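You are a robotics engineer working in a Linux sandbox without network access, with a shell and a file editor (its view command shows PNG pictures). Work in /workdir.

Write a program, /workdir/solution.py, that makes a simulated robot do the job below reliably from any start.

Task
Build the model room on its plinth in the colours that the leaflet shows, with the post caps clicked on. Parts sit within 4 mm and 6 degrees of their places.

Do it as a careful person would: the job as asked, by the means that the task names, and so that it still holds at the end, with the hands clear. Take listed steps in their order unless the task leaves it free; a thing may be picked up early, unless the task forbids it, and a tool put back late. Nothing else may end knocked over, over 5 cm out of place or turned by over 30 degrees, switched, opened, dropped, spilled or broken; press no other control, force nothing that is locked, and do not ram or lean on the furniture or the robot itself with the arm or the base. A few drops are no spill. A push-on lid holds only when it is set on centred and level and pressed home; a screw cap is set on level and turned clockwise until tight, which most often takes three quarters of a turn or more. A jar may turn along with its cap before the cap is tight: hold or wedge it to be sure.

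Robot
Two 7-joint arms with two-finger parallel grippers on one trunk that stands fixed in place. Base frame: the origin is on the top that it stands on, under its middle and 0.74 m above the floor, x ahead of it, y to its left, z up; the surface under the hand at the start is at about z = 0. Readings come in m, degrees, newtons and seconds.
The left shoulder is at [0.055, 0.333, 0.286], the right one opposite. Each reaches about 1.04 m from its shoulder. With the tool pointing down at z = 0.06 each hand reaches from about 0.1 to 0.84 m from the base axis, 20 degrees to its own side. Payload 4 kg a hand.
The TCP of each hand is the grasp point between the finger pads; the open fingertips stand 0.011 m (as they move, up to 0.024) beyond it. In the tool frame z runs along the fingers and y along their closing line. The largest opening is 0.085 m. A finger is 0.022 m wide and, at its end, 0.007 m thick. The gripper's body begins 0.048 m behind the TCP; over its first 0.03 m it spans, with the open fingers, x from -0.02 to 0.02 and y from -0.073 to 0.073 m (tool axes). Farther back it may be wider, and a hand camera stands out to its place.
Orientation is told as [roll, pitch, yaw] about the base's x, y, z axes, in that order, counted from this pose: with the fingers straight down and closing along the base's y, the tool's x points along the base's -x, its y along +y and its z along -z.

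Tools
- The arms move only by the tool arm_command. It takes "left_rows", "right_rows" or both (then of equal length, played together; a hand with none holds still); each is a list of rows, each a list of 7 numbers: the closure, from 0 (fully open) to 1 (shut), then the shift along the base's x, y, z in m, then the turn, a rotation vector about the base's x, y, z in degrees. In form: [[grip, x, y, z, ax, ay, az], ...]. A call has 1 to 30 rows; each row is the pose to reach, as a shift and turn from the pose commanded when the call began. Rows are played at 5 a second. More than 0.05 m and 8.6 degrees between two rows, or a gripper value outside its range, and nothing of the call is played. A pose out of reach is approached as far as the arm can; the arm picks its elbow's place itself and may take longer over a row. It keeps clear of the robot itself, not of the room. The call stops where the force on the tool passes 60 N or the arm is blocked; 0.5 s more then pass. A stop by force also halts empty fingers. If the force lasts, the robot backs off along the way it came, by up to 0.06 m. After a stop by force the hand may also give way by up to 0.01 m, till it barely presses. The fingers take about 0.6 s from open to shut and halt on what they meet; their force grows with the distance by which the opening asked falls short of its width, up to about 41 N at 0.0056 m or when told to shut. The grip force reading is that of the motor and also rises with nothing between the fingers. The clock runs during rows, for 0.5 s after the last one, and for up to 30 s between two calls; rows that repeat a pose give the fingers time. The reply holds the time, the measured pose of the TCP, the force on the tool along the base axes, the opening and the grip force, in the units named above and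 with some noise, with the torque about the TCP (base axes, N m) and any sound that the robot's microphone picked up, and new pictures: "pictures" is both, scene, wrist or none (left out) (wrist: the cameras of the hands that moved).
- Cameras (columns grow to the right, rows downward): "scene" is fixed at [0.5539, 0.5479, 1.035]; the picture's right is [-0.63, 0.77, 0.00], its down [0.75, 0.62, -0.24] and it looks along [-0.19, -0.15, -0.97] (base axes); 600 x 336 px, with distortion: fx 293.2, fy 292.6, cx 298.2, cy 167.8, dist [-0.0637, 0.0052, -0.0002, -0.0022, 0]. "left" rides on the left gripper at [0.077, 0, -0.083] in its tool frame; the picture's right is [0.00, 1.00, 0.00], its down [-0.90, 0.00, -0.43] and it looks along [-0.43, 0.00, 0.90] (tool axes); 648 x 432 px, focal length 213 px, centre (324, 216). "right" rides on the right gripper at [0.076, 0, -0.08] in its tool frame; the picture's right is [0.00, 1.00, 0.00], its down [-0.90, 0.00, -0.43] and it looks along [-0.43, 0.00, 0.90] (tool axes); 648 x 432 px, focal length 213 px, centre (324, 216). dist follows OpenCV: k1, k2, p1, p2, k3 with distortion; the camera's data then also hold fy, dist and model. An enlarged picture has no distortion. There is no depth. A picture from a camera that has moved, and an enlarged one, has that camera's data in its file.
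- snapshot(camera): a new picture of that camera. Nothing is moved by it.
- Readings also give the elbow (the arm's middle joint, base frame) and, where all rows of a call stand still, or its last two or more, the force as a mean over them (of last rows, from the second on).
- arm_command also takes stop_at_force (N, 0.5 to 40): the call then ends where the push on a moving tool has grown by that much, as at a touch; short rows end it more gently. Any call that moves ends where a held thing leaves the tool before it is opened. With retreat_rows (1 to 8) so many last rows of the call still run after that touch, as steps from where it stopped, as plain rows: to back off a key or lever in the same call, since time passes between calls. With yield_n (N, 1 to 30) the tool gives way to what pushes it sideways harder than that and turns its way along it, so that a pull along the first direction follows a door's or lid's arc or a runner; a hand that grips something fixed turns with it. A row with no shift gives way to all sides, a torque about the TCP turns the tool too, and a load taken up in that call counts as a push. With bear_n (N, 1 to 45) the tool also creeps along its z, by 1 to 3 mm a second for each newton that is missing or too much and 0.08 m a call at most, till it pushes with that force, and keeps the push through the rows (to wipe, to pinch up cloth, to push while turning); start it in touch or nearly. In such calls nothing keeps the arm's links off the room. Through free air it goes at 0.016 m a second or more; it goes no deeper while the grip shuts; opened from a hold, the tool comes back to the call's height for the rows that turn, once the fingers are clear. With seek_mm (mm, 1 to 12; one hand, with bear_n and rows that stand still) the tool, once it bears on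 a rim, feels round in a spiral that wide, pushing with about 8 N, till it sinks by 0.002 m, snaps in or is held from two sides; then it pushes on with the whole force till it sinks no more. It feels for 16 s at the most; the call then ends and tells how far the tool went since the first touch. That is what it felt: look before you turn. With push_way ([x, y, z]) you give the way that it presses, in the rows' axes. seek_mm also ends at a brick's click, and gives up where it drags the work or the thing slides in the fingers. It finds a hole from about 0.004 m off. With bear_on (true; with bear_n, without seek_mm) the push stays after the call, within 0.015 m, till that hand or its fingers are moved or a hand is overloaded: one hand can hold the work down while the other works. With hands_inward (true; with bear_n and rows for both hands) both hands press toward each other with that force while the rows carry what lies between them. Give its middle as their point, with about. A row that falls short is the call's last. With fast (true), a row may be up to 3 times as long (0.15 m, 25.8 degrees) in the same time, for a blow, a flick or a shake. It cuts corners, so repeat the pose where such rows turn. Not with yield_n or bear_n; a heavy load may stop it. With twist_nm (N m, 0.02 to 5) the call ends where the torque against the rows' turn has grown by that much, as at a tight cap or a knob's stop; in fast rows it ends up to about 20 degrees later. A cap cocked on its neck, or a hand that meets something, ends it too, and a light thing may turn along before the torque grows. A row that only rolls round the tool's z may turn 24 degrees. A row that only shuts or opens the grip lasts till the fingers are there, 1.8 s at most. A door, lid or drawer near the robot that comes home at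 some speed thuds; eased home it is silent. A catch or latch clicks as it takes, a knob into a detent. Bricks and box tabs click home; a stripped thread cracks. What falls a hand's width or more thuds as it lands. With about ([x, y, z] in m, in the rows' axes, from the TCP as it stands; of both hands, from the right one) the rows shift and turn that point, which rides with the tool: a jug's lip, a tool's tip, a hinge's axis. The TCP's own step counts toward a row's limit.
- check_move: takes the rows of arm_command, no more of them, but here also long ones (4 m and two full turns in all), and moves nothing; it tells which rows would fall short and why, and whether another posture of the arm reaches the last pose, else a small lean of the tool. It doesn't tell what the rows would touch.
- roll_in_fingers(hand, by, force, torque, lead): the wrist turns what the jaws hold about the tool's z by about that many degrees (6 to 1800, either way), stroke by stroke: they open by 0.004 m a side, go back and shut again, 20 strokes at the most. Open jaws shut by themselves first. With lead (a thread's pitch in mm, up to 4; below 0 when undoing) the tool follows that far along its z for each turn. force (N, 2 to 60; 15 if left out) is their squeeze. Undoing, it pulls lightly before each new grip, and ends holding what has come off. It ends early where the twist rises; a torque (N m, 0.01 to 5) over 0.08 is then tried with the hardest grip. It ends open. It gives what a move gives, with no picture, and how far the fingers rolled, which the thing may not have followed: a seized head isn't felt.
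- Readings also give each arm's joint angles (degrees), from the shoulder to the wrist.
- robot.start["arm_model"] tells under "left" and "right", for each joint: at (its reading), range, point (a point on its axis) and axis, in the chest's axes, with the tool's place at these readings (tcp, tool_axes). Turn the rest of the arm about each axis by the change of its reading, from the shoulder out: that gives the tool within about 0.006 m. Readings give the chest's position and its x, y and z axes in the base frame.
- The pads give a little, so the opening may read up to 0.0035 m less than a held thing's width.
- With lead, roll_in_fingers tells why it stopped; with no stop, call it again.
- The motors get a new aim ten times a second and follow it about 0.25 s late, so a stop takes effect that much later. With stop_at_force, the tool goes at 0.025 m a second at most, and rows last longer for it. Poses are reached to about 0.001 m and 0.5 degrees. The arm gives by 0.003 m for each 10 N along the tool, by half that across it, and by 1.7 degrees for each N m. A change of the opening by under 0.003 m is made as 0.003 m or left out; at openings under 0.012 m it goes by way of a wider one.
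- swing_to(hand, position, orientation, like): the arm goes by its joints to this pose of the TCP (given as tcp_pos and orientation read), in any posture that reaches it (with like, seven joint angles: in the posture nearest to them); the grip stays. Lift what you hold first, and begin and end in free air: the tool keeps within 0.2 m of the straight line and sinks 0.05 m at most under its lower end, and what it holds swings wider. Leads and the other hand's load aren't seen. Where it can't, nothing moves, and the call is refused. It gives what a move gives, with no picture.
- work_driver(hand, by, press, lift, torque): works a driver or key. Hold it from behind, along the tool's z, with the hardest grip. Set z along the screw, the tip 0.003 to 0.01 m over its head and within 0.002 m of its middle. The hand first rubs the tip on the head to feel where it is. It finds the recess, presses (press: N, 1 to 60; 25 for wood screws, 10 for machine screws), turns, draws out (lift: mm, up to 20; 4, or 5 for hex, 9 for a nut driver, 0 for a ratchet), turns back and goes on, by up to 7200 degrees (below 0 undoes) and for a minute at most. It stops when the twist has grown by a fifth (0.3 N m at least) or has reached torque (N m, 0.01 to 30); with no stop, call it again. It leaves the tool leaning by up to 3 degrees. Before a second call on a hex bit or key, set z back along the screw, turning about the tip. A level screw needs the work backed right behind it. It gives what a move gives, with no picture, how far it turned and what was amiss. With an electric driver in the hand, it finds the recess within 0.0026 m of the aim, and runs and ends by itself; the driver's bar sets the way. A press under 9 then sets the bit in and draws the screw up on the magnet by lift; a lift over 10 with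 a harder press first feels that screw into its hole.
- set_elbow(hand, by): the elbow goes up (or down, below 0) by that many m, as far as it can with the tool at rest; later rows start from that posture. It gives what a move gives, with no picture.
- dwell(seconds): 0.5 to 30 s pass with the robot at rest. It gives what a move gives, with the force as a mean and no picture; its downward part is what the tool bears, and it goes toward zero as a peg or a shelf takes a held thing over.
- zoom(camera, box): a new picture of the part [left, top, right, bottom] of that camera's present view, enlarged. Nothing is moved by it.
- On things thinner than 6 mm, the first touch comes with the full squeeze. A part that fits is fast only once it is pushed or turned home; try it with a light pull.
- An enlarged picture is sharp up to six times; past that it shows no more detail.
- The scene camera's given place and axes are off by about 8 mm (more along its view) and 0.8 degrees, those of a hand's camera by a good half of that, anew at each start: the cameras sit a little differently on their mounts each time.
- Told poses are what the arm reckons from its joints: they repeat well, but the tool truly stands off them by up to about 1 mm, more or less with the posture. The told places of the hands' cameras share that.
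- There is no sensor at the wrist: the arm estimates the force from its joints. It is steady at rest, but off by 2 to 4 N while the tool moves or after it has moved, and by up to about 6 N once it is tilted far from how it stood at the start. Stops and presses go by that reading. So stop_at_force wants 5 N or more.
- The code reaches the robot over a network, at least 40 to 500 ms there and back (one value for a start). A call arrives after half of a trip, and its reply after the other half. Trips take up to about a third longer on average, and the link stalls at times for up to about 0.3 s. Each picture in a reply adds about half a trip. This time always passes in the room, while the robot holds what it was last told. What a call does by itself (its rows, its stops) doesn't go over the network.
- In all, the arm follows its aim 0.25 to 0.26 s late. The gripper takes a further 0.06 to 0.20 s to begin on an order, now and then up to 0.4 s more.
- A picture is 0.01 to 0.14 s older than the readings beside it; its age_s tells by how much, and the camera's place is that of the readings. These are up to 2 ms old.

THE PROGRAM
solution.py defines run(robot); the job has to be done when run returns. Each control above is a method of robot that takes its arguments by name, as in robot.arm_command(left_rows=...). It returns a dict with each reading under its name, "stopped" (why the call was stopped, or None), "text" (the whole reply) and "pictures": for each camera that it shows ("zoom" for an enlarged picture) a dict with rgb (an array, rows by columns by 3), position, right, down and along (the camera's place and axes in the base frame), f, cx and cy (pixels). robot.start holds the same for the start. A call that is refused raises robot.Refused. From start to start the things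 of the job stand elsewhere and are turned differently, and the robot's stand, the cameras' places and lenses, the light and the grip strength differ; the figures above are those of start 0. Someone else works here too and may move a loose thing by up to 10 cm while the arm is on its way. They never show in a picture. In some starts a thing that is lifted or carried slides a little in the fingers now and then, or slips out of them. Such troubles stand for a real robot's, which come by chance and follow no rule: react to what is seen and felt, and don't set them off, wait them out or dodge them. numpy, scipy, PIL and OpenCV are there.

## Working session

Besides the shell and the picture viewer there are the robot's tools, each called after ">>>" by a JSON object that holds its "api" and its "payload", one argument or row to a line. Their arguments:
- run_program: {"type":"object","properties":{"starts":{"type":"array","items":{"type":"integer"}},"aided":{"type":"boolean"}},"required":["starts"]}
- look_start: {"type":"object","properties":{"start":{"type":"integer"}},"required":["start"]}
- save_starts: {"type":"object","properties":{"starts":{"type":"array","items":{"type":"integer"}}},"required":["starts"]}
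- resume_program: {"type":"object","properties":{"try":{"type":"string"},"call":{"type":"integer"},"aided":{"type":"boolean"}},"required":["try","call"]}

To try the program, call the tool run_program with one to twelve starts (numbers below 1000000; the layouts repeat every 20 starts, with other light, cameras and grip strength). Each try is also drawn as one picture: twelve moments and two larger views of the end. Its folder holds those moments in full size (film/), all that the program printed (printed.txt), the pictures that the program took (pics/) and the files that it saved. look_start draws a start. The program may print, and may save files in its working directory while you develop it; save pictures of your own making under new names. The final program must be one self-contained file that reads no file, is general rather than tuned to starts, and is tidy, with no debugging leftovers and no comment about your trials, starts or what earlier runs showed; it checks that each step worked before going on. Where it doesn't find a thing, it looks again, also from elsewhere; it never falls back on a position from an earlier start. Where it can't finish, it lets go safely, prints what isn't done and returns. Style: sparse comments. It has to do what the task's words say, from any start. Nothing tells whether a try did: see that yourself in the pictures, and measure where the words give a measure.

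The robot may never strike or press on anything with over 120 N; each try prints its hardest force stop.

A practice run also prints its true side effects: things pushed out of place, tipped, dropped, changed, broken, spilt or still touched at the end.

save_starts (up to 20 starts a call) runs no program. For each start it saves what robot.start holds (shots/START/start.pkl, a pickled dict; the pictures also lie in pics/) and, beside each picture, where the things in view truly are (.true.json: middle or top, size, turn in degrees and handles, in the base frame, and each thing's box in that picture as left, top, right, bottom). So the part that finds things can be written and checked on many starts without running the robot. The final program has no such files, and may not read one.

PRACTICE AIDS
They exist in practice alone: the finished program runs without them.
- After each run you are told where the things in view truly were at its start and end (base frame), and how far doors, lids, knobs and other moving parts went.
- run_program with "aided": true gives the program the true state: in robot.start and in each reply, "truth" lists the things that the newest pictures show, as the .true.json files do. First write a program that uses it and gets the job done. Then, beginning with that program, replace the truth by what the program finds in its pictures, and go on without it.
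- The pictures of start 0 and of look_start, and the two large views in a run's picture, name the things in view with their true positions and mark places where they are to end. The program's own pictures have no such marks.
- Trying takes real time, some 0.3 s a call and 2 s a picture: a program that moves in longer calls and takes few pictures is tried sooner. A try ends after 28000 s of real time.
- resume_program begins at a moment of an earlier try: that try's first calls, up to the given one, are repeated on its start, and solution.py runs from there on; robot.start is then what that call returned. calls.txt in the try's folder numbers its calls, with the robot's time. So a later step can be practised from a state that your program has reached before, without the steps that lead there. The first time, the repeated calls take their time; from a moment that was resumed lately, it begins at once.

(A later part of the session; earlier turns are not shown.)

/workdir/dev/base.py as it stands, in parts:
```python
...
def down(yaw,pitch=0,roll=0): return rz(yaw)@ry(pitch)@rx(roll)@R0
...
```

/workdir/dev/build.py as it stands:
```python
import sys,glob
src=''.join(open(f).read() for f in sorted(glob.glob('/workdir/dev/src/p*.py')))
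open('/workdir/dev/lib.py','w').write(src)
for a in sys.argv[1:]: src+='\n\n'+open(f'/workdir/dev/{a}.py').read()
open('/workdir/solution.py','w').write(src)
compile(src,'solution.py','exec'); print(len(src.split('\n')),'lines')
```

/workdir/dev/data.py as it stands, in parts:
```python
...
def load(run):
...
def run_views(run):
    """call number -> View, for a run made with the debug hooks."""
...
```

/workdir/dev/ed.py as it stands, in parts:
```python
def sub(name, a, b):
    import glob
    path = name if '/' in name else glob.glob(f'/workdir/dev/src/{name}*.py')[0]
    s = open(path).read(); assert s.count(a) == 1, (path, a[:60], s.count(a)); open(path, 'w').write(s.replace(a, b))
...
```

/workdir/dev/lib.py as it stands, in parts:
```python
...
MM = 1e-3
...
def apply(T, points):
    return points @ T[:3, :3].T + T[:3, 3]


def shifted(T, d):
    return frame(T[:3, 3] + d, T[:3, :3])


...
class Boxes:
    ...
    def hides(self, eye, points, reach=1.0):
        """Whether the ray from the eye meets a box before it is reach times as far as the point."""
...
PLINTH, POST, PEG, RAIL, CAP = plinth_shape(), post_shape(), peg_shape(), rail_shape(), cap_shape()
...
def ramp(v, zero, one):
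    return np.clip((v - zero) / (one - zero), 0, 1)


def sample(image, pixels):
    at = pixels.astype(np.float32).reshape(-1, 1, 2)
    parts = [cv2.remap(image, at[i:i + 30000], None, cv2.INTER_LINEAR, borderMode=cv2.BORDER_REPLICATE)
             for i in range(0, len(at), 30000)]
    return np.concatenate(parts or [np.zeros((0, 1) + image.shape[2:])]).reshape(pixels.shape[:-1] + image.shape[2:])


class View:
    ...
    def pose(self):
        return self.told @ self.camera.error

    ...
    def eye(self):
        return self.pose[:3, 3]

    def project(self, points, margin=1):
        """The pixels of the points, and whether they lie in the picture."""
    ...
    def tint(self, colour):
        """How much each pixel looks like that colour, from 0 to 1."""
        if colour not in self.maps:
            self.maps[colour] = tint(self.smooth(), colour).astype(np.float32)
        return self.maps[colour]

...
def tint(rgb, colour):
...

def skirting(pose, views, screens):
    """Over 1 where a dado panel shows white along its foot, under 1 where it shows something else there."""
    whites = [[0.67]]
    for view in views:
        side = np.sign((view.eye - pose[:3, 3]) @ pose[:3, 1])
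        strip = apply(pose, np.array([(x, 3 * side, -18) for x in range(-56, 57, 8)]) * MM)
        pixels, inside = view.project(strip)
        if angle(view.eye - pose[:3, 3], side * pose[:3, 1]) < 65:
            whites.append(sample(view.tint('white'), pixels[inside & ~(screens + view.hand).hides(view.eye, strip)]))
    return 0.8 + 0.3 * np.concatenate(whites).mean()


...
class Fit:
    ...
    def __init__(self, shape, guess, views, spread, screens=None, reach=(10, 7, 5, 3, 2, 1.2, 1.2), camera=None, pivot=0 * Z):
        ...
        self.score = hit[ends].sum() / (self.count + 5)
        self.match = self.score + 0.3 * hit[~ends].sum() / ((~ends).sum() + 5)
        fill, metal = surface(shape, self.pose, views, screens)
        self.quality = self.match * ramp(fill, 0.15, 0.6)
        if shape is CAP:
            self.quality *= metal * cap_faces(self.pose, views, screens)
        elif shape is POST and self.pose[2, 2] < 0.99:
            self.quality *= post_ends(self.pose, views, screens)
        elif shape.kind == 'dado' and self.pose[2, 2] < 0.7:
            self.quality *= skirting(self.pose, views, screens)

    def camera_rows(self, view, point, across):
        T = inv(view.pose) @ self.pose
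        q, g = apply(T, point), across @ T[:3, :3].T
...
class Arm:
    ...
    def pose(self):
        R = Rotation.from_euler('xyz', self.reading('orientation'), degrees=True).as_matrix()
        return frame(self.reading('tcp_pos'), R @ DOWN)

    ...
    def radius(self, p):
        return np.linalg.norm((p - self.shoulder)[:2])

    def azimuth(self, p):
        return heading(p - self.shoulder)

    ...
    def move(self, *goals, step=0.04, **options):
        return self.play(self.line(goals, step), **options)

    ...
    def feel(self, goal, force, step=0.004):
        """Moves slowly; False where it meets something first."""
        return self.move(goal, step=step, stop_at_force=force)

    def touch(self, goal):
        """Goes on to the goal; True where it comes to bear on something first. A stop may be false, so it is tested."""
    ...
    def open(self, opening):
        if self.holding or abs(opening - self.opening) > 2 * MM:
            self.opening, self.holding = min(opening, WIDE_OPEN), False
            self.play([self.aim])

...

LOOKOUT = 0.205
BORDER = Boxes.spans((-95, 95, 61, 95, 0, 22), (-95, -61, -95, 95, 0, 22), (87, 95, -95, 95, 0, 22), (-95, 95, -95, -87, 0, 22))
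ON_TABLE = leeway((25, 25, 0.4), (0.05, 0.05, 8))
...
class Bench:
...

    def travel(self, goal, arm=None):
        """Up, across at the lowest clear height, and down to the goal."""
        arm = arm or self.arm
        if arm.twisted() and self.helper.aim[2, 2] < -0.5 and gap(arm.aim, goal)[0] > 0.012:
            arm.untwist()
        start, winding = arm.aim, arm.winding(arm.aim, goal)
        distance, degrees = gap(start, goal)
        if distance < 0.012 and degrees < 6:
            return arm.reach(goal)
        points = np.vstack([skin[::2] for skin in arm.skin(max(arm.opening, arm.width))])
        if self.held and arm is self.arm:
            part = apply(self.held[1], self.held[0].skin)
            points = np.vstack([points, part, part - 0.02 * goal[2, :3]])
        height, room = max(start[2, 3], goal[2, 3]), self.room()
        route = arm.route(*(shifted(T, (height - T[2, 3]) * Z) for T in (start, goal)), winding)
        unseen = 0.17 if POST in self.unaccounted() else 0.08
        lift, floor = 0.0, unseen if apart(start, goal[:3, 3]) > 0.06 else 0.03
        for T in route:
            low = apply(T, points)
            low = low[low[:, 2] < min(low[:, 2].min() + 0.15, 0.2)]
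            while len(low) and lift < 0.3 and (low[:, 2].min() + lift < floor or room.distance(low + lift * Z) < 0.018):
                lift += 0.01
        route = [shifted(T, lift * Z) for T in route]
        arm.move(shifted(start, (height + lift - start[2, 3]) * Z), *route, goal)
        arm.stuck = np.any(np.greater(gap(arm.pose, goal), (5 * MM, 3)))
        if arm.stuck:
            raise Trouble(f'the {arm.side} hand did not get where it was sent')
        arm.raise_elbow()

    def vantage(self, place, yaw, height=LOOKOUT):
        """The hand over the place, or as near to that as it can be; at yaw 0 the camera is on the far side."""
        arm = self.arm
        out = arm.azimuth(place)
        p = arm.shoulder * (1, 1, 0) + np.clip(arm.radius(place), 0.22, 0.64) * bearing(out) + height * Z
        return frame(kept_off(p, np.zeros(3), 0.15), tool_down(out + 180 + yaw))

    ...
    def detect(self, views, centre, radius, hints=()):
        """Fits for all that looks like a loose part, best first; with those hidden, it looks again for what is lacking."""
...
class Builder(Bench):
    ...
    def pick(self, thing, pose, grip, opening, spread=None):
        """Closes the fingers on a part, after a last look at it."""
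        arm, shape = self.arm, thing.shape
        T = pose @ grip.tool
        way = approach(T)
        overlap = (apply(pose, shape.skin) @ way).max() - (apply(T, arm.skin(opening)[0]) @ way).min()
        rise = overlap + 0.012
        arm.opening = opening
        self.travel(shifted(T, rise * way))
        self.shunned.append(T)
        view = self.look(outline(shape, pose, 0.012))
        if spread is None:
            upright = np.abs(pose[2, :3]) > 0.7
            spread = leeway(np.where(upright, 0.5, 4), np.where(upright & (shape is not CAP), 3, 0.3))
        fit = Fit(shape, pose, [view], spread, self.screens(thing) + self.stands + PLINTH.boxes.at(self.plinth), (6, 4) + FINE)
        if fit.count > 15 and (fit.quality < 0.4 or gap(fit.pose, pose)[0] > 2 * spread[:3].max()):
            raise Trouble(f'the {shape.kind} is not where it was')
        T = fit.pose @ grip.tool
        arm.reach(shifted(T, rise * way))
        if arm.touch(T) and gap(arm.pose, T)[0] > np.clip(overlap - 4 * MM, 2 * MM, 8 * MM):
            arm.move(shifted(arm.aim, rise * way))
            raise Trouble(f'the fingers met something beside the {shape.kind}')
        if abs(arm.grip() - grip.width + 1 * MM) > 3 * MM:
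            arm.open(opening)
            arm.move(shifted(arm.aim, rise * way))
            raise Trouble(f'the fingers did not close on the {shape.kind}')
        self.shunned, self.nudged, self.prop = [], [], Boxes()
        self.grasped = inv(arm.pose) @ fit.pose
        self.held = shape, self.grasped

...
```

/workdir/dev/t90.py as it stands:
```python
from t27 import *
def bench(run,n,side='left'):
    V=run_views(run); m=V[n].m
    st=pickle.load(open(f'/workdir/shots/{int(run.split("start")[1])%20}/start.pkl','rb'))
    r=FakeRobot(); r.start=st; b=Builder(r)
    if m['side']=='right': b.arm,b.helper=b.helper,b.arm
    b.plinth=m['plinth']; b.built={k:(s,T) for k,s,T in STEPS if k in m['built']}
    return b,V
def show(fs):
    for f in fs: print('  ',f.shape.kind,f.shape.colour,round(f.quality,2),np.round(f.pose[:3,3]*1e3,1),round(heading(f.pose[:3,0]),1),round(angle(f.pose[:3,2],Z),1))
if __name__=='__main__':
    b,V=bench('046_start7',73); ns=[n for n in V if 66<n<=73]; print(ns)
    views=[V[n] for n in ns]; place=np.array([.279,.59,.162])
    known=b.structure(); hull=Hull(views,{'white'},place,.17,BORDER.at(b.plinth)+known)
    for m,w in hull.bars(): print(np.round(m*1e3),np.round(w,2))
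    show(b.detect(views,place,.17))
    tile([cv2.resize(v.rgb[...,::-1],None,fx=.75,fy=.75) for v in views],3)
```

View /workdir/shots/1/pics/000_scene.png

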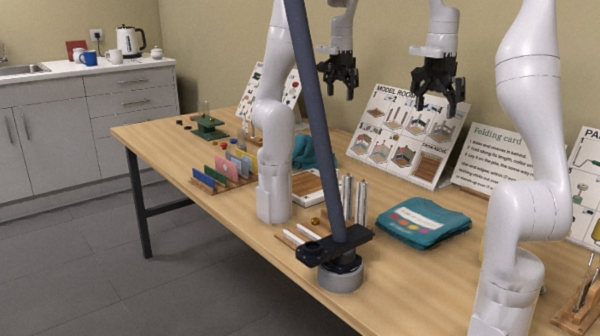

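```bash
cd /workdir && cat dev/debug.py | head -120
```

```text
import time as _time, traceback as _tb, pickle as _pk
_log, _moves = open('log.txt', 'w'), open('moves.txt', 'w')
_S = dict(n=0, truth=[], job=None, depth=0)
_NAMES = {'model plinth': PLINTH, 'grooved post': POST, 'green dado panel': GREEN, 'blue dado panel': BLUE, 'dado rail': RAIL,
          'yellow window wall': YELLOW, 'pink clock wall': PINK, 'post cap': CAP}
def _say(*a):
    print(f"[{_S['n']}]" + ' ' * _S['depth'], *a, file=_log, flush=True)
def _v(p, k=1e3, d=1):
    return '(' + ','.join(f'{x * k:.{d}f}' for x in np.ravel(p)) + ')'
def _true(shape, p):
    ts = [t for t in _S['truth'] if _NAMES.get(t['name']) is shape]
    if not ts: return ''
    off = np.array([0, 0, .005 if shape is POST else -.011 if shape is PLINTH else 0])
    t = min(ts, key=lambda t: np.linalg.norm(t['centre'] + off - p))
    return f" true{_v(t['centre'] + off, d=0)}y{t['yaw']:.0f}t{t['tilt']}"
def _fit(f):
    return (f"{f.shape.kind[:4]}/{f.shape.colour[:3]} q{f.quality:.2f} s{f.score:.2f} n{f.count} {_v(f.pose[:3, 3])}"
            f"y{heading(f.pose[:3, 0]):.1f}t{angle(f.pose[:3, 2], Z):.1f}" + _true(f.shape, f.pose[:3, 3]))
def _short(t):
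    t = str(t or '')
    return 'TOUCH' if 'as much as was asked' in t else t.split('): ')[-1][:70]
_call = Link.call
def _logged_call(self, tool, **k):
    _S['n'] += 1
    r = _call(self, tool, **k)
    if r.get('truth'): _S['truth'] = r['truth']
    if 'left_tcp_pos' in r:
        side = 'right' if 'right_rows' in k or k.get('hand') == 'right' else 'left'
        extra = {a: b for a, b in k.items() if not a.endswith('rows') and a not in ('pictures', 'push_way')}
        line = (tool[:3], side[0], ' '.join(f'{a[:4]}={b}' for a, b in extra.items()), _v(r[side + '_tcp_pos']), 'F', _v(r[side + '_wrist_force'], 1), 'w', r[side + '_grip_width'],
                _short(r['stopped']), r.get('heard') or '')
        joints = _v(r[side + '_joint angles'], 1, 0)
        print(f"[{_S['n']}]", *line, 'J' + joints, file=_moves, flush=True)
        if r.get('heard') or (r['stopped'] and _short(r['stopped']) != 'TOUCH'):
            _say(' >', *line)
    return r
Link.call = _logged_call
def _wrap(cls, name, before=None, after=None):
    old = getattr(cls, name)
    def new(self, *a, **k):
        if before: _say(name, before(self, *a, **k))
        _S['depth'] += 1
        try:
            r = old(self, *a, **k)
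        except Trouble as e:
            if not getattr(e, 'told', 0): _say('!!', name, repr(e)); e.told = 1
            raise
        finally:
            _S['depth'] -= 1
        if after: _say(name, '->', after(self, r, *a, **k))
        return r
    setattr(cls, name, new)
_init = View.__init__
def _view_init(self, *a, **k):
    _init(self, *a, **k); self.n = _S['n']
View.__init__ = _view_init
def _draw(tag, views, fits, screens=None):
    for v in views:
        im = v.rgb[..., ::-1].copy()
        for sh, pose in fits:
            _, _, px, _, _, ends = visible_edges(sh, pose, v, screens or Boxes())
            for p, e in zip(px, ends):
                cv2.circle(im, tuple(int(x * 16) for x in p), 14, (0, 0, 255) if e else (255, 128, 0), -1, cv2.LINE_AA, 4)
        cv2.imwrite(f'o{v.n:04d}_{tag}.jpg', im)
_circle = Bench.circle
def _kept_circle(self, *a, **k):
    _S['views'] = _circle(self, *a, **k); return _S['views']
Bench.circle = _kept_circle
def _after_inspect(self, r, place, *a):
    _draw('insp', _S['views'], [(t.shape, t.pose) for t in self.loose])
    return ''.join('\n       ' + _fit(t) for t in self.loose if np.linalg.norm((t.pose[:3, 3] - place)[:2]) < .09)
def _after_hold(self, fit, views, height=None):
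    _draw('hold', views, [(fit.shape, fit.pose), (PLINTH, self.plinth)])
    return _fit(fit) + ' hold' + _v(self.held[1][:3, 3]) + _v(rotvec(self.held[1][:3, :3] @ DOWN), 1)
_look = Bench.look
_meta = []
def _logged_look(self, points=None, arm=None):
    v = _look(self, points, arm); arm = arm or self.arm
    _meta.append(dict(n=_S['n'], side=arm.side, tool=arm.pose, width=arm.width, truth=_S['truth'], error=arm.camera.error.copy(), balance=arm.camera.balance,
                      plinth=self.plinth, built=list(self.built), held=self.held and (PARTS.index(self.held[0]), self.held[1])))
    return v
Bench.look = _logged_look
def _after_find(s, pose, name, shape, target, views):
    _draw('chk', views, [(shape, s.plinth @ (target if pose is None else pose))])
    return ('NONE' if pose is None else 'off' + _v((pose - target)[:3, 3]) + f't{angle(pose[:3, 2], Z):.1f}') + ' seat' + _v((s.plinth @ target)[:3, 3]) + _true(shape, (s.plinth @ target)[:3, 3])
def _held_true(s):
    return _true(s.held[0], (s.arm.pose @ s.held[1])[:3, 3]) if s.held else ''
_wrap(Bench, 'set_up', None, lambda s, r: f"{s.arm.side} plinth{_v(s.plinth[:3, 3])}y{heading(s.plinth[:3, 0]):.1f}{_true(PLINTH, s.plinth[:3, 3])} cam{_v(twist(s.arm.camera.error)[:3])}{_v(twist(s.arm.camera.error)[3:], 57.3, 2)}")
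_wrap(Bench, 'sweep', None, lambda s, r, *a: ' '.join(f"{f.shape.kind[:4]}/{f.shape.colour[:2]}{f.quality:.2f}{_v(f.pose[:2, 3], d=0)}" for f in s.leads))
_wrap(Arm, 'untwist', lambda s: f"{s.side} {s.reading('joint angles')}", lambda s, r: s.reading('joint angles'))
_wrap(Bench, 'inspect', None, _after_inspect)
_wrap(Bench, 'find_plinth', lambda s: '', lambda s, r: _v(s.plinth[:3, 3]) + _true(PLINTH, s.plinth[:3, 3]))
_wrap(Builder, 'pick', lambda s, t, pose, g, o, *a: f"{_fit(t) if hasattr(t, 'quality') else _v(pose[:3, 3]) + _true(t.shape, pose[:3, 3])} grip{_v(g.tool[:3, 3], d=0)} pitch{angle(g.tool[:3, 2], -Z):.0f} cost{g.cost:.1f} open{o * 1e3:.0f}", lambda s, r, *a: f'w{s.arm.width}')
_wrap(Builder, 'drag', lambda s, T, shift, f: f'{_v(T[:3, 3])} pitch{angle(T[:3, 2], -Z):.0f} by{_v(shift)}')
_wrap(Builder, 'shove', lambda s, t, shift, r: f'{_v(t.pose[:3, 3])} by{_v(shift)}', lambda s, r, *a: r)
for _n in ('hand_over', 'take_back', 'set_down'):
    _wrap(Builder, _n, lambda s, *a: '', lambda s, *a: f'w{s.arm.width} {s.helper.width}')
_wrap(Builder, 'put_aside', lambda s, a: a.side, lambda s, r, a: _v(s.lost))
def _score(s, r):
    ts = _S['truth']; pl = [t for t in ts if t['name'] == 'model plinth']
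    if not pl: return ''
    P = frame(np.array(pl[0]['centre']) - (0, 0, .011), turn(Z, pl[0]['yaw'])); out = []
    for name, sh, T in STEPS:
        p = apply(P, T[:3, 3]) - (sh is POST) * .005 * Z
        c = [t for t in ts if _NAMES.get(t['name']) is sh]
        t = min(c, key=lambda t: np.linalg.norm(t['centre'] - p)) if c else None
        out.append(f"{np.linalg.norm(t['centre'] - p) * 1e3:.1f}/{t['tilt']}" if t else '?')
    return f"SCORE t={s.link.now['time']:.0f} " + ' '.join(out)
_wrap(Builder, 'check', lambda s: '===========', _score)
_plan = Builder.plan_grip
def _logged_plan(self, thing, *a):
    r = _plan(self, thing, *a)
    P = lambda t: (PARTS.index(t.shape), t.pose)
    _pk.dump(dict(thing=P(thing), loose=[P(t) for t in self.loose if t is not thing], trays=self.trays, stands=vars(self.stands), other=vars(self.other_hand), plinth=self.plinth,
                  built=list(self.built), tops=self.tops, shunned=self.shunned, side=self.arm.side), open(f"plan{_S['n']}.pkl", 'wb')) if not r or r[0] > 8 else 0
    return r
Builder.plan_grip = _logged_plan
_wrap(Builder, 'measure_hold', None, _after_hold)
_wrap(Builder, 'measure_pegs', None, lambda s, r, names, *a: ' '.join(_v(s.tops[n][:2]) for n in names))
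for _n in ('plant', 'slide_in', 'set_on'):
```

```bash
cd /workdir && ls runs/044_start321 runs/046_start1 | grep -v '^o0\|^plan' | head -30; python3 - <<'E'
import pickle,glob,os
seen={}
for d in sorted(glob.glob('runs/0[2-4]*')):
    if not os.path.exists(d+'/meta.pkl'): continue
    s=int(d.split('start')[1].split('_')[0])%20
    if s in seen: continue
    try: M=pickle.load(open(d+'/meta.pkl','rb'))
    except Exception as e: continue
    T={}
    for m in M:
        for t in m['truth']:
            T.setdefault((t['name']),t)
    seen[s]=(d,T)
for s in sorted(seen):
    d,T=seen[s]
    t=T.get('leaflet'); p=T.get('model plinth')
    print(s,t and (t['centre'],t['size'],t['yaw']),p and p['centre'][:2], [ (n,x['centre'],x['size'][2]) for n,x in T.items() if x['size'][2]>.13 and n not in('leaflet','grooved post')])
E
```

```text
runs/044_start321:
calls.txt
film
film.png
pics
printed.txt
solution.py

runs/046_start1:
calls.txt
film
film.png
log.txt
meta.pkl
moves.txt
pics
printed.txt
solution.pyTraceback (most recent call last):
  File "<stdin>", line 17, in <module>
KeyError: 'size'
```

```bash
cd /workdir && python3 - <<'E'
import pickle,glob,os
seen={}
for d in sorted(glob.glob('runs/0[2-4]*')):
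    if not os.path.exists(d+'/meta.pkl'): continue
    s=int(d.split('start')[1].split('_')[0])%20
    if s in seen: continue
    try: M=pickle.load(open(d+'/meta.pkl','rb'))
    except Exception as e: continue
    T={}
    for m in M:
        for t in m['truth']:
            T.setdefault((t['name']),t)
    seen[s]=(d,T)
for s in sorted(seen):
    d,T=seen[s]
    t=T.get('leaflet'); p=T.get('model plinth')
    print(s,t and (t['centre'][:2],t['yaw']),p and p['centre'][:2], [ (n,x['centre'][:2],x['size'][2]) for n,x in T.items() if x.get('size',[0,0,0])[2]>.13 and n not in('leaflet','grooved post')])
E
```

```text
0 None [0.314, 0.338] []
1 ([0.647, 0.355], -92.0) [0.246, 0.408] [('roller frame', [0.362, -0.39], 0.142)]
2 None [0.367, 0.347] []
3 None [0.355, 0.353] []
4 None [0.366, 0.36] []
5 None [0.307, 0.333] []
6 None [0.322, 0.36] []
7 None [0.365, 0.381] []
8 None [0.345, 0.358] []
9 None [0.328, 0.334] []
10 None [0.394, -0.337] []
11 None [0.396, 0.329] []
12 None [0.33, 0.376] []
13 None [0.342, 0.341] []
14 None [0.397, 0.373] []
15 None [0.263, 0.347] []
16 None [0.29, 0.358] []
17 None [0.341, 0.36] []
18 None [0.231, 0.378] []
19 None [0.317, 0.354] []
```

```bash
cd /workdir/dev && cat ed.py && python3 - <<'E'
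from ed import *
sub('p3','''def skirting(pose, views, screens):''','''def run_on(shape, pose, views, screens):
    """How white it is beyond one end of a bar, as where the bar is only a strip of something larger."""
    way, shares = np.eye(3)[shape.size.argmax()], []
    for side in (way, -way):
        points = apply(pose, np.outer((shape.skin @ side).max() + np.array([8, 14, 20]) * MM, side))
        whites = np.concatenate([
            sample(view.tint('white'), pixels[inside & ~(screens + view.hand).hides(view.eye, points, np.inf)])
            for view in views for pixels, inside in [view.project(points)]])
        shares.append(whites.sum() / (len(whites) + 1))
    return max(shares)


def skirting(pose, views, screens):''')
sub('p3','''        elif shape.kind == 'dado' and self.pose[2, 2] < 0.7:
            self.quality *= skirting(self.pose, views, screens)
''','''        elif shape.kind == 'dado' and self.pose[2, 2] < 0.7:
            self.quality *= skirting(self.pose, views, screens)
        if shape in (POST, RAIL) and self.pose[2, 3] < 0.04:
            self.quality *= 1 - 0.8 * ramp(run_on(shape, self.pose, views, screens), 0.45, 0.75)
''')
sub('p6','''LOOKOUT = 0.205
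''','''LOOKOUT, HIGH_LOOKOUT = 0.205, 0.3
''')
sub('p6','''        """The hand over the place, or as near to that as it can be; at yaw 0 the camera is on the far side."""
        arm = self.arm
        out = arm.azimuth(place)
''','''        """The hand over the place, or as near to that as it can be; at yaw 0 the camera is on the far side."""
        arm = self.arm
        out = arm.azimuth(place)
        height = max(height, np.interp(arm.radius(place), (0.53, 0.56), (LOOKOUT, HIGH_LOOKOUT)))  # tall things stand farther off
''')
sub('p6','''    def travel(self, goal, arm=None):
        """Up, across at the lowest clear height, and down to the goal."""''','''    def travel(self, goal, arm=None, gently=False):
        """Up, across at the lowest clear height, and down to the goal; gently, it feels its way down."""''')
sub('p6','''        arm.move(shifted(start, (height + lift - start[2, 3]) * Z), *route, goal)
''','''        if arm.move(shifted(start, (height + lift - start[2, 3]) * Z), *route, *[goal] * (not gently)) and gently:
            arm.touch(goal)
''')
E
grep -n "self.travel" src/p7_build.py
```

```text
def sub(name, a, b):
    import glob
    path = name if '/' in name else glob.glob(f'/workdir/dev/src/{name}*.py')[0]
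    s = open(path).read(); assert s.count(a) == 1, (path, a[:60], s.count(a)); open(path, 'w').write(s.replace(a, b))
def between(name, a, b, new):
    import glob
    path = name if '/' in name else glob.glob(f'/workdir/dev/src/{name}*.py')[0]
    s = open(path).read(); assert s.count(a) == 1, (path, a[:60], s.count(a)); i = s.index(a); j = s.index(b, i + 1) if b else len(s)
    open(path, 'w').write(s[:i] + new + s[j:])
89:        self.travel(shifted(T, 0.018 * Z))
121:        self.travel(shifted(T, rise * way))
166:        self.travel(H @ inv(grip) @ inv(self.held[1]))
168:        self.travel(H @ frame(-0.1 * Z), helper)
221:        self.travel(shifted(T, 0.02 * Z))
290:            self.travel(self.hover(target, flip))
401:        self.travel(shifted(T, (top[2] - home[2] + 0.014) * Z))
445:        self.travel(shifted(T, over))
549:        self.travel(shifted(T, 0.29 * Z), arm)
```

```bash
cd /workdir/dev && python3 - <<'E'
from ed import *
sub('p6','''            arm.touch(goal)
''','''            arm.feel(goal, 15)
''')
sub('p7','''        self.travel(shifted(T, 0.018 * Z))''','''        self.travel(shifted(T, 0.018 * Z), gently=True)''')
sub('p7','''        self.travel(shifted(T, over))''','''        self.travel(shifted(T, over), gently=True)''')
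sub('p7','''        self.travel(shifted(T, rise * way))
        self.shunned.append(T)
''','''        self.shunned.append(T)
        self.travel(shifted(T, rise * way), gently=apply(pose, shape.skin)[:, 2].min() < 5 * MM)
''')
E
cd .. && python3 dev/build.py && cd dev && cat > t98.py <<'E'
from t90 import *
import sys,re
for run in sys.argv[1:]:
    log=open(f'/workdir/runs/{run}/log.txt').read()
    m=re.search(r'\[(\d+)\]\s*sweep -> (.*)',log); n=int(m[1])
    V=run_views(run); ns=[k for k in V if k<=n]
    nn=max(ns); b,V=bench(run,[k for k in V if k>n][0])
    views=[V[k] for k in ns if V[k].m['tool'][2,3]>.25 and V[k].m['plinth'] is not None]
    print(run,len(views),'old:',m[2])
    fs=[f for f in b.detect(views,b.plinth[:3,3],.5) if f.quality>.25]
    print('   new:',' '.join(f"{f.shape.kind[:4]}/{f.shape.colour[:2]}{f.quality:.2f}({f.pose[0,3]*1e3:.0f},{f.pose[1,3]*1e3:.0f},{f.pose[2,3]*1e3:.0f})" for f in fs if f.shape.colour=='white'))
E
python3 t98.py 046_start1 040_start301 039_start181 036_start141 036_start121
```

```text
2243 lines
046_start1 7 old: wall/ye0.98(162,647) cap/go0.97(111,216) wall/pi0.92(73,640) dado/bl0.76(-16,635) dado/gr0.73(25,640) rail/wh0.66(45,136) rail/wh0.65(553,213) rail/wh0.61(565,504) rail/wh0.60(259,854) rail/wh0.58(586,117) rail/wh0.56(11,160) rail/wh0.53(14,142) rail/wh0.51(560,431) cap/go0.46(144,617) post/wh0.43(558,443) dado/gr0.39(285,837) cap/go0.34(136,704) cap/go0.29(96,68) wall/ye0.28(354,-69) post/wh0.28(297,5) cap/go0.26(127,657) dado/bl0.25(59,636)
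   new: rail/wh0.58(46,157,12) post/wh0.49(280,491,13) rail/wh0.44(215,330,22) rail/wh0.30(580,121,23) rail/wh0.27(297,10,28)
040_start301 7 old: wall/ye0.94(160,648) cap/go0.92(109,216) dado/gr0.71(40,638) dado/bl0.71(-17,636) rail/wh0.65(50,156) post/wh0.61(565,508) rail/wh0.60(553,213) wall/pi0.59(75,640) rail/wh0.58(582,147) rail/wh0.57(15,140) rail/wh0.57(579,127) rail/wh0.56(2,167) rail/wh0.50(259,851) rail/wh0.48(555,437) dado/gr0.42(293,836) cap/go0.35(141,619) cap/go0.33(138,707) rail/wh0.30(302,7) cap/go0.26(343,-15)
   new: rail/wh0.63(46,157,13) rail/wh0.54(155,378,14) post/wh0.50(211,330,20) post/wh0.45(278,493,15) post/wh0.31(3,168,11)
039_start181 7 old: wall/ye0.97(161,647) cap/go0.95(110,216) wall/pi0.91(72,641) cap/go0.83(369,902) dado/bl0.78(-18,635) rail/wh0.68(50,156) dado/gr0.66(21,642) rail/wh0.65(553,213) rail/wh0.63(43,137) rail/wh0.61(564,504) rail/wh0.60(18,142) dado/gr0.56(287,839) rail/wh0.55(14,161) rail/wh0.54(560,433) rail/wh0.47(257,856) post/wh0.46(555,454) rail/wh0.43(292,10) cap/go0.40(141,620) cap/go0.37(142,705) dado/bl0.34(57,641) post/wh0.34(579,152) wall/ye0.29(343,-62)
   new: rail/wh0.60(45,157,12) rail/wh0.54(155,377,13) post/wh0.44(32,141,1) rail/wh0.43(214,331,18) rail/wh0.40(290,13,30) post/wh0.35(279,493,17) rail/wh0.29(300,-29,34)
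036_start141 7 old: wall/ye0.97(162,646) cap/go0.96(110,216) wall/pi0.91(72,640) dado/bl0.75(-20,635) rail/wh0.72(577,153) dado/gr0.71(17,641) rail/wh0.70(50,152) cap/go0.69(126,150) rail/wh0.64(553,212) rail/wh0.63(564,503) rail/wh0.53(560,431) rail/wh0.53(5,163) rail/wh0.50(556,432) rail/wh0.41(291,10) dado/gr0.41(293,836) cap/go0.38(143,618) cap/go0.36(396,24) cap/go0.34(136,704) rail/wh0.30(301,63) post/wh0.29(568,162) wall/ye0.28(339,-52) post/wh0.28(304,39) dado/bl0.26(62,639)
   new: rail/wh0.58(154,375,15) post/wh0.48(214,329,23) rail/wh0.47(552,455,40) rail/wh0.46(60,157,20) rail/wh0.40(295,10,32) post/wh0.36(38,136,1) rail/wh0.32(216,498,14)
036_start121 7 old: cap/go0.94(111,216) wall/ye0.94(162,647) wall/pi0.89(72,640) cap/go0.77(127,150) dado/bl0.72(-19,634) rail/wh0.69(50,155) dado/gr0.67(18,641) rail/wh0.64(554,212) rail/wh0.61(587,143) post/wh0.59(565,506) rail/wh0.55(257,861) dado/gr0.53(298,835) rail/wh0.50(6,160) rail/wh0.50(560,436) rail/wh0.46(556,510) rail/wh0.44(557,439) rail/wh0.41(293,11) wall/gr0.39(-33,-39) post/wh0.38(571,165) cap/go0.35(137,621) cap/go0.35(130,163) cap/go0.35(363,903) cap/go0.34(136,705) rail/wh0.32(303,57) dado/bl0.27(61,643)
   new: rail/wh0.70(52,156,15) rail/wh0.57(155,376,14) rail/wh0.47(216,498,14) rail/wh0.45(217,329,23) rail/wh0.44(553,453,41) rail/wh0.39(293,10,29)
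```

```bash
cd /workdir/dev && sed -i 's/b,V=bench(run,\[k for k in V if k>n\]\[0\])/b,V=bench(run,nn)/; s/print(run,len(views),.old:.,m\[2\])/print(run,len(views))/' t98.py && python3 t98.py 046_start1 040_start301 039_start181 036_start141 036_start121; grep -n "inspect ->\|sweep ->\|pick post\|drag" ../runs/040_start301/log.txt | head -20 | cut -c1-260; grep -h "post" ../shots/1/pics/000_scene.true.json | head -3; python3 - <<'E'
import json
j=json.load(open('/workdir/shots/1/pics/000_scene.true.json'))
for t in (j['things'] if isinstance(j,dict) else j): print(t['name'],t.get('centre'),t.get('yaw'))
E
```

```text
046_start1 7
   new: rail/wh0.57(45,158,12) rail/wh0.51(264,853,28) post/wh0.45(30,138,-0) rail/wh0.39(290,14,31) rail/wh0.30(316,-12,41) rail/wh0.27(580,116,23)
040_start301 7
   new: rail/wh0.68(578,145,55) rail/wh0.42(291,24,38) rail/wh0.40(43,159,9) rail/wh0.33(261,855,27) rail/wh0.32(572,127,12) rail/wh0.29(4,163,14)
039_start181 7
   new: rail/wh0.60(45,157,12) post/wh0.45(33,142,5) rail/wh0.42(290,15,32) post/wh0.41(572,145,63) rail/wh0.38(263,854,25)
036_start141 7
   new: rail/wh0.61(581,152,54) rail/wh0.46(60,157,20) rail/wh0.40(294,12,31) post/wh0.38(554,456,40) post/wh0.34(43,137,6) rail/wh0.29(304,64,46) rail/wh0.27(306,48,55)
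036_start121 7
   new: rail/wh0.69(53,157,16) rail/wh0.47(258,856,22) post/wh0.42(37,138,2) post/wh0.42(570,170,53) rail/wh0.40(293,11,30) rail/wh0.33(304,57,51)
1:[26]  sweep -> wall/ye0.94(160,648) cap/go0.92(109,216) dado/gr0.71(40,638) dado/bl0.71(-17,636) rail/wh0.65(50,156) post/wh0.61(565,508) rail/wh0.60(553,213) wall/pi0.59(75,640) rail/wh0.58(582,147) rail/wh0.57(15,140) rail/wh0.57(579,127) rail/wh0.56(2,167
3:[26] drag (317.8,386.4,46.0) pitch0 by(109.0,-33.5,0.0)
7:[41]  inspect -> 
12:[47]  inspect -> 
15:[53]  inspect -> 
18:[59]  inspect -> 
20:[65]  inspect -> 
26:[65]  pick post/whi q0.94 s0.76 n225 (169.4,160.2,90.2)y0.1t0.0 true(170,160,90)y-90t0 grip(-0,0,44) pitch10 cost0.6 open38
41:[117]  inspect -> 
45:[117]  pick post/whi q0.79 s0.71 n287 (169.4,214.5,90.2)y0.3t0.0 true(170,214,90)y-90t0 grip(-3,0,52) pitch20 cost1.3 open38
55:[150]  inspect -> 
59:[150]  pick post/whi q0.93 s0.75 n267 (169.7,106.5,90.4)y-0.1t0.0 true(170,106,90)y-90t0 grip(0,0,44) pitch0 cost0.0 open38
68:[181]  inspect -> 
80:[220]  inspect -> 
88:[236]  inspect -> 
100:[276]  inspect -> 
117:[323]  inspect -> 
127:[358]  inspect -> 
138:[391]  inspect -> 
148:[424]  inspect -> 
{"time_s": 0.0, "things": [{"name": "model plinth", "centre": [0.246, 0.408, 0.011], "size": [0.19, 0.19, 0.022], "yaw": -180.0, "tilt": 0, "foot_top_z": [0.0, 0.022], "box": [291, 168, 342, 209]}, {"name": "grooved post", "centre": [0.17, 0.214, 0.085], "size": [0.022, 0.022, 0.152], "yaw": -90.0, "tilt": 0, "foot_top_z": [0.009, 0.161], "box": [336, 169, 339, 187]}, {"name": "grooved post", "centre": [0.17, 0.16, 0.085], "size": [0.022, 0.022, 0.152], "yaw": -90.0, "tilt": 0, "foot_top_z": [0.009, 0.161], "box": [341, 172, 354, 222]}, {"name": "grooved post", "centre": [0.17, 0.106, 0.085], "size": [0.022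, 0.022, 0.152], "yaw": -90.0, "tilt": 0, "foot_top_z": [0.009, 0.161], "box": [355, 179, 369, 227]}, {"name": "green dado panel", "centre": [0.031, 0.638, 0.029], "size": [0.13, 0.006, 0.042], "yaw": -86.0, "tilt": 0, "foot_top_z": [0.008, 0.05], "box": [204, 164, 227, 187]}, {"name": "blue dado panel", "centre": [-0.013, 0.635, 0.029], "size": [0.13, 0.006, 0.042], "yaw": -86.0, "tilt": 0, "foot_top_z": [0.008, 0.05], "box": [192, 168, 215, 192]}, {"name": "dado rail", "centre": [0.055, 0.16, 0.015], "size": [0.13, 0.012, 0.014], "yaw": -90.0, "tilt": 0, "foot_top_z": [0.008, 0.022], "box": [296, 224, 321, 241]}, {"name": "dado rail", "centre": [0.01, 0.16, 0.015], "size": [0.13, 0.012, 0.014], "yaw": -90.0, "tilt": 0, "foot_top_z": [0.008, 0.022], "box": [283, 229, 305, 245]}, {"name": "yellow window wall", "centre": [0.162, 0.647, 0.042], "size": [0.13, 0.006, 0.068], "yaw": -86.0, "tilt": 0, "foot_top_z": [0.008, 0.076], "box": [236, 148, 258, 174]}, {"name": "pink clock wall", "centre": [0.074, 0.641, 0.042], "size": [0.13, 0.006, 0.068], "yaw": -86.0, "tilt": 0, "foot_top_z": [0.008, 0.076], "box": [214, 154, 238, 184]}, {"name": "post cap", "centre": [0.11, 0.216, 0.017], "size": [0.024, 0.024, 0.017], "yaw": -90.0, "tilt": 0, "foot_top_z": [0.008, 0.025], "box": [311, 217, 320, 226]}, {"name": "teal t-shirt", "centre": [0.383, 0.6, 0.032], "corners": [[0.282, 0.65, 0.004], [0.43, 0.482, 0.008], [0.482, 0.555, 0.002], [0.312, 0.699, 0.004]], "top_z": 0.111, "own_corners": [[0.304, 0.595, 0.001], [0.376, 0.604, 0.001], [0.432, 0.501, 0.001], [0.328, 0.676, 0.001]], "lies_open": 0.2, "neck": [0.467, 0.577, 0.005], "box": [291, 133, 338, 170]}, {"name": "folded teal t-shirt", "centre": [0.33, 0.025, 0.031], "size": [0.189, 0.229, 0.021], "yaw": -89.0, "tilt": 0, "foot_top_z":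 [0.021, 0.042], "box": [376, 196, 472, 246]}, {"name": "folded teal t-shirt", "centre": [0.34, 0.029, 0.01], "size": [0.189, 0.229, 0.021], "yaw": -91.0, "tilt": 0, "foot_top_z": [-0.002, 0.022], "box": [375, 221, 470, 251]}, {"name": "leaflet", "centre": [0.647, 0.355, 0.133], "size": [0.42, 0.193, 0.265], "yaw": -92.0, "tilt": 0, "foot_top_z": [0.0, 0.265], "box": [345, 83, 472, 192]}, {"name": "roller sleeve", "centre": [0.325, -0.175, 0.051], "size": [0.056, 0.056, 0.102], "yaw": -90.0, "tilt": 0, "foot_top_z": [0.0, 0.102], "box": [478, 222, 486, 263]}]}
model plinth [0.246, 0.408, 0.011] -180.0
grooved post [0.17, 0.214, 0.085] -90.0
grooved post [0.17, 0.16, 0.085] -90.0
grooved post [0.17, 0.106, 0.085] -90.0
green dado panel [0.031, 0.638, 0.029] -86.0
blue dado panel [-0.013, 0.635, 0.029] -86.0
dado rail [0.055, 0.16, 0.015] -90.0
dado rail [0.01, 0.16, 0.015] -90.0
yellow window wall [0.162, 0.647, 0.042] -86.0
pink clock wall [0.074, 0.641, 0.042] -86.0
post cap [0.11, 0.216, 0.017] -90.0
teal t-shirt [0.383, 0.6, 0.032] None
folded teal t-shirt [0.33, 0.025, 0.031] -89.0
folded teal t-shirt [0.34, 0.029, 0.01] -91.0
leaflet [0.647, 0.355, 0.133] -92.0
roller sleeve [0.325, -0.175, 0.051] -90.0
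```

```bash
cd /workdir/dev && python3 - <<'E'
from ed import *
sub('p3','self.pose[2, 3] < 0.04:','self.pose[2, 3] < 0.065:')
E
cd .. && cat dev/stress.py && python3 dev/build.py debug stress
```

```text
_rng = np.random.default_rng()
_D = dict(left=None, step=None, count=0)
_take_up, _play, _do = Builder.take_up, Arm.play, Builder.do
def _marked_do(self, name, *a):
    if name != _D['step']:
        _D['step'], _D['want'] = name, _rng.random() < 0.36
    return _do(self, name, *a)
Builder.do = _marked_do
_pick2 = Builder.pick
def _marked_pick(self, *a):
    _pick2(self, *a)
    if _D.get('want') and not self.lent:
        _D['want'], _D['left'] = False, (int(_rng.integers(2, 4)) if _rng.random() < 0.35 else int(_rng.integers(4, 26)))
Builder.pick = _marked_pick
def _dropping_play(self, poses, **options):
    if _D['left'] is None or not self.holding or options:
        return _play(self, poses, **options)
    if len(poses) < _D['left'] and (len(poses) < 5 or _D['left'] < 4):
        _D['left'] -= len(poses)
        return _play(self, poses)
    k = min(_D['left'], len(poses)); _D['left'] = None
    if k > 3: _play(self, poses[:k - 3])
    last = poses[max(0, k - 3):k]; rows = self.rows(last); begun = self.aim
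    rows[-1][0] = 1 - (self.width + 0.006) / WIDE_OPEN
    self.track(self.link.call('arm_command', **{f'{self.side}_rows': rows}, pictures='none'), begun, last, False)
    _say('STRESS drop at', _v(self.pose[:3, 3], d=0))
    self.holding, self.opening = False, self.width
    raise Dropped('the part slipped out of the fingers')
Arm.play = _dropping_play
2408 lines
```

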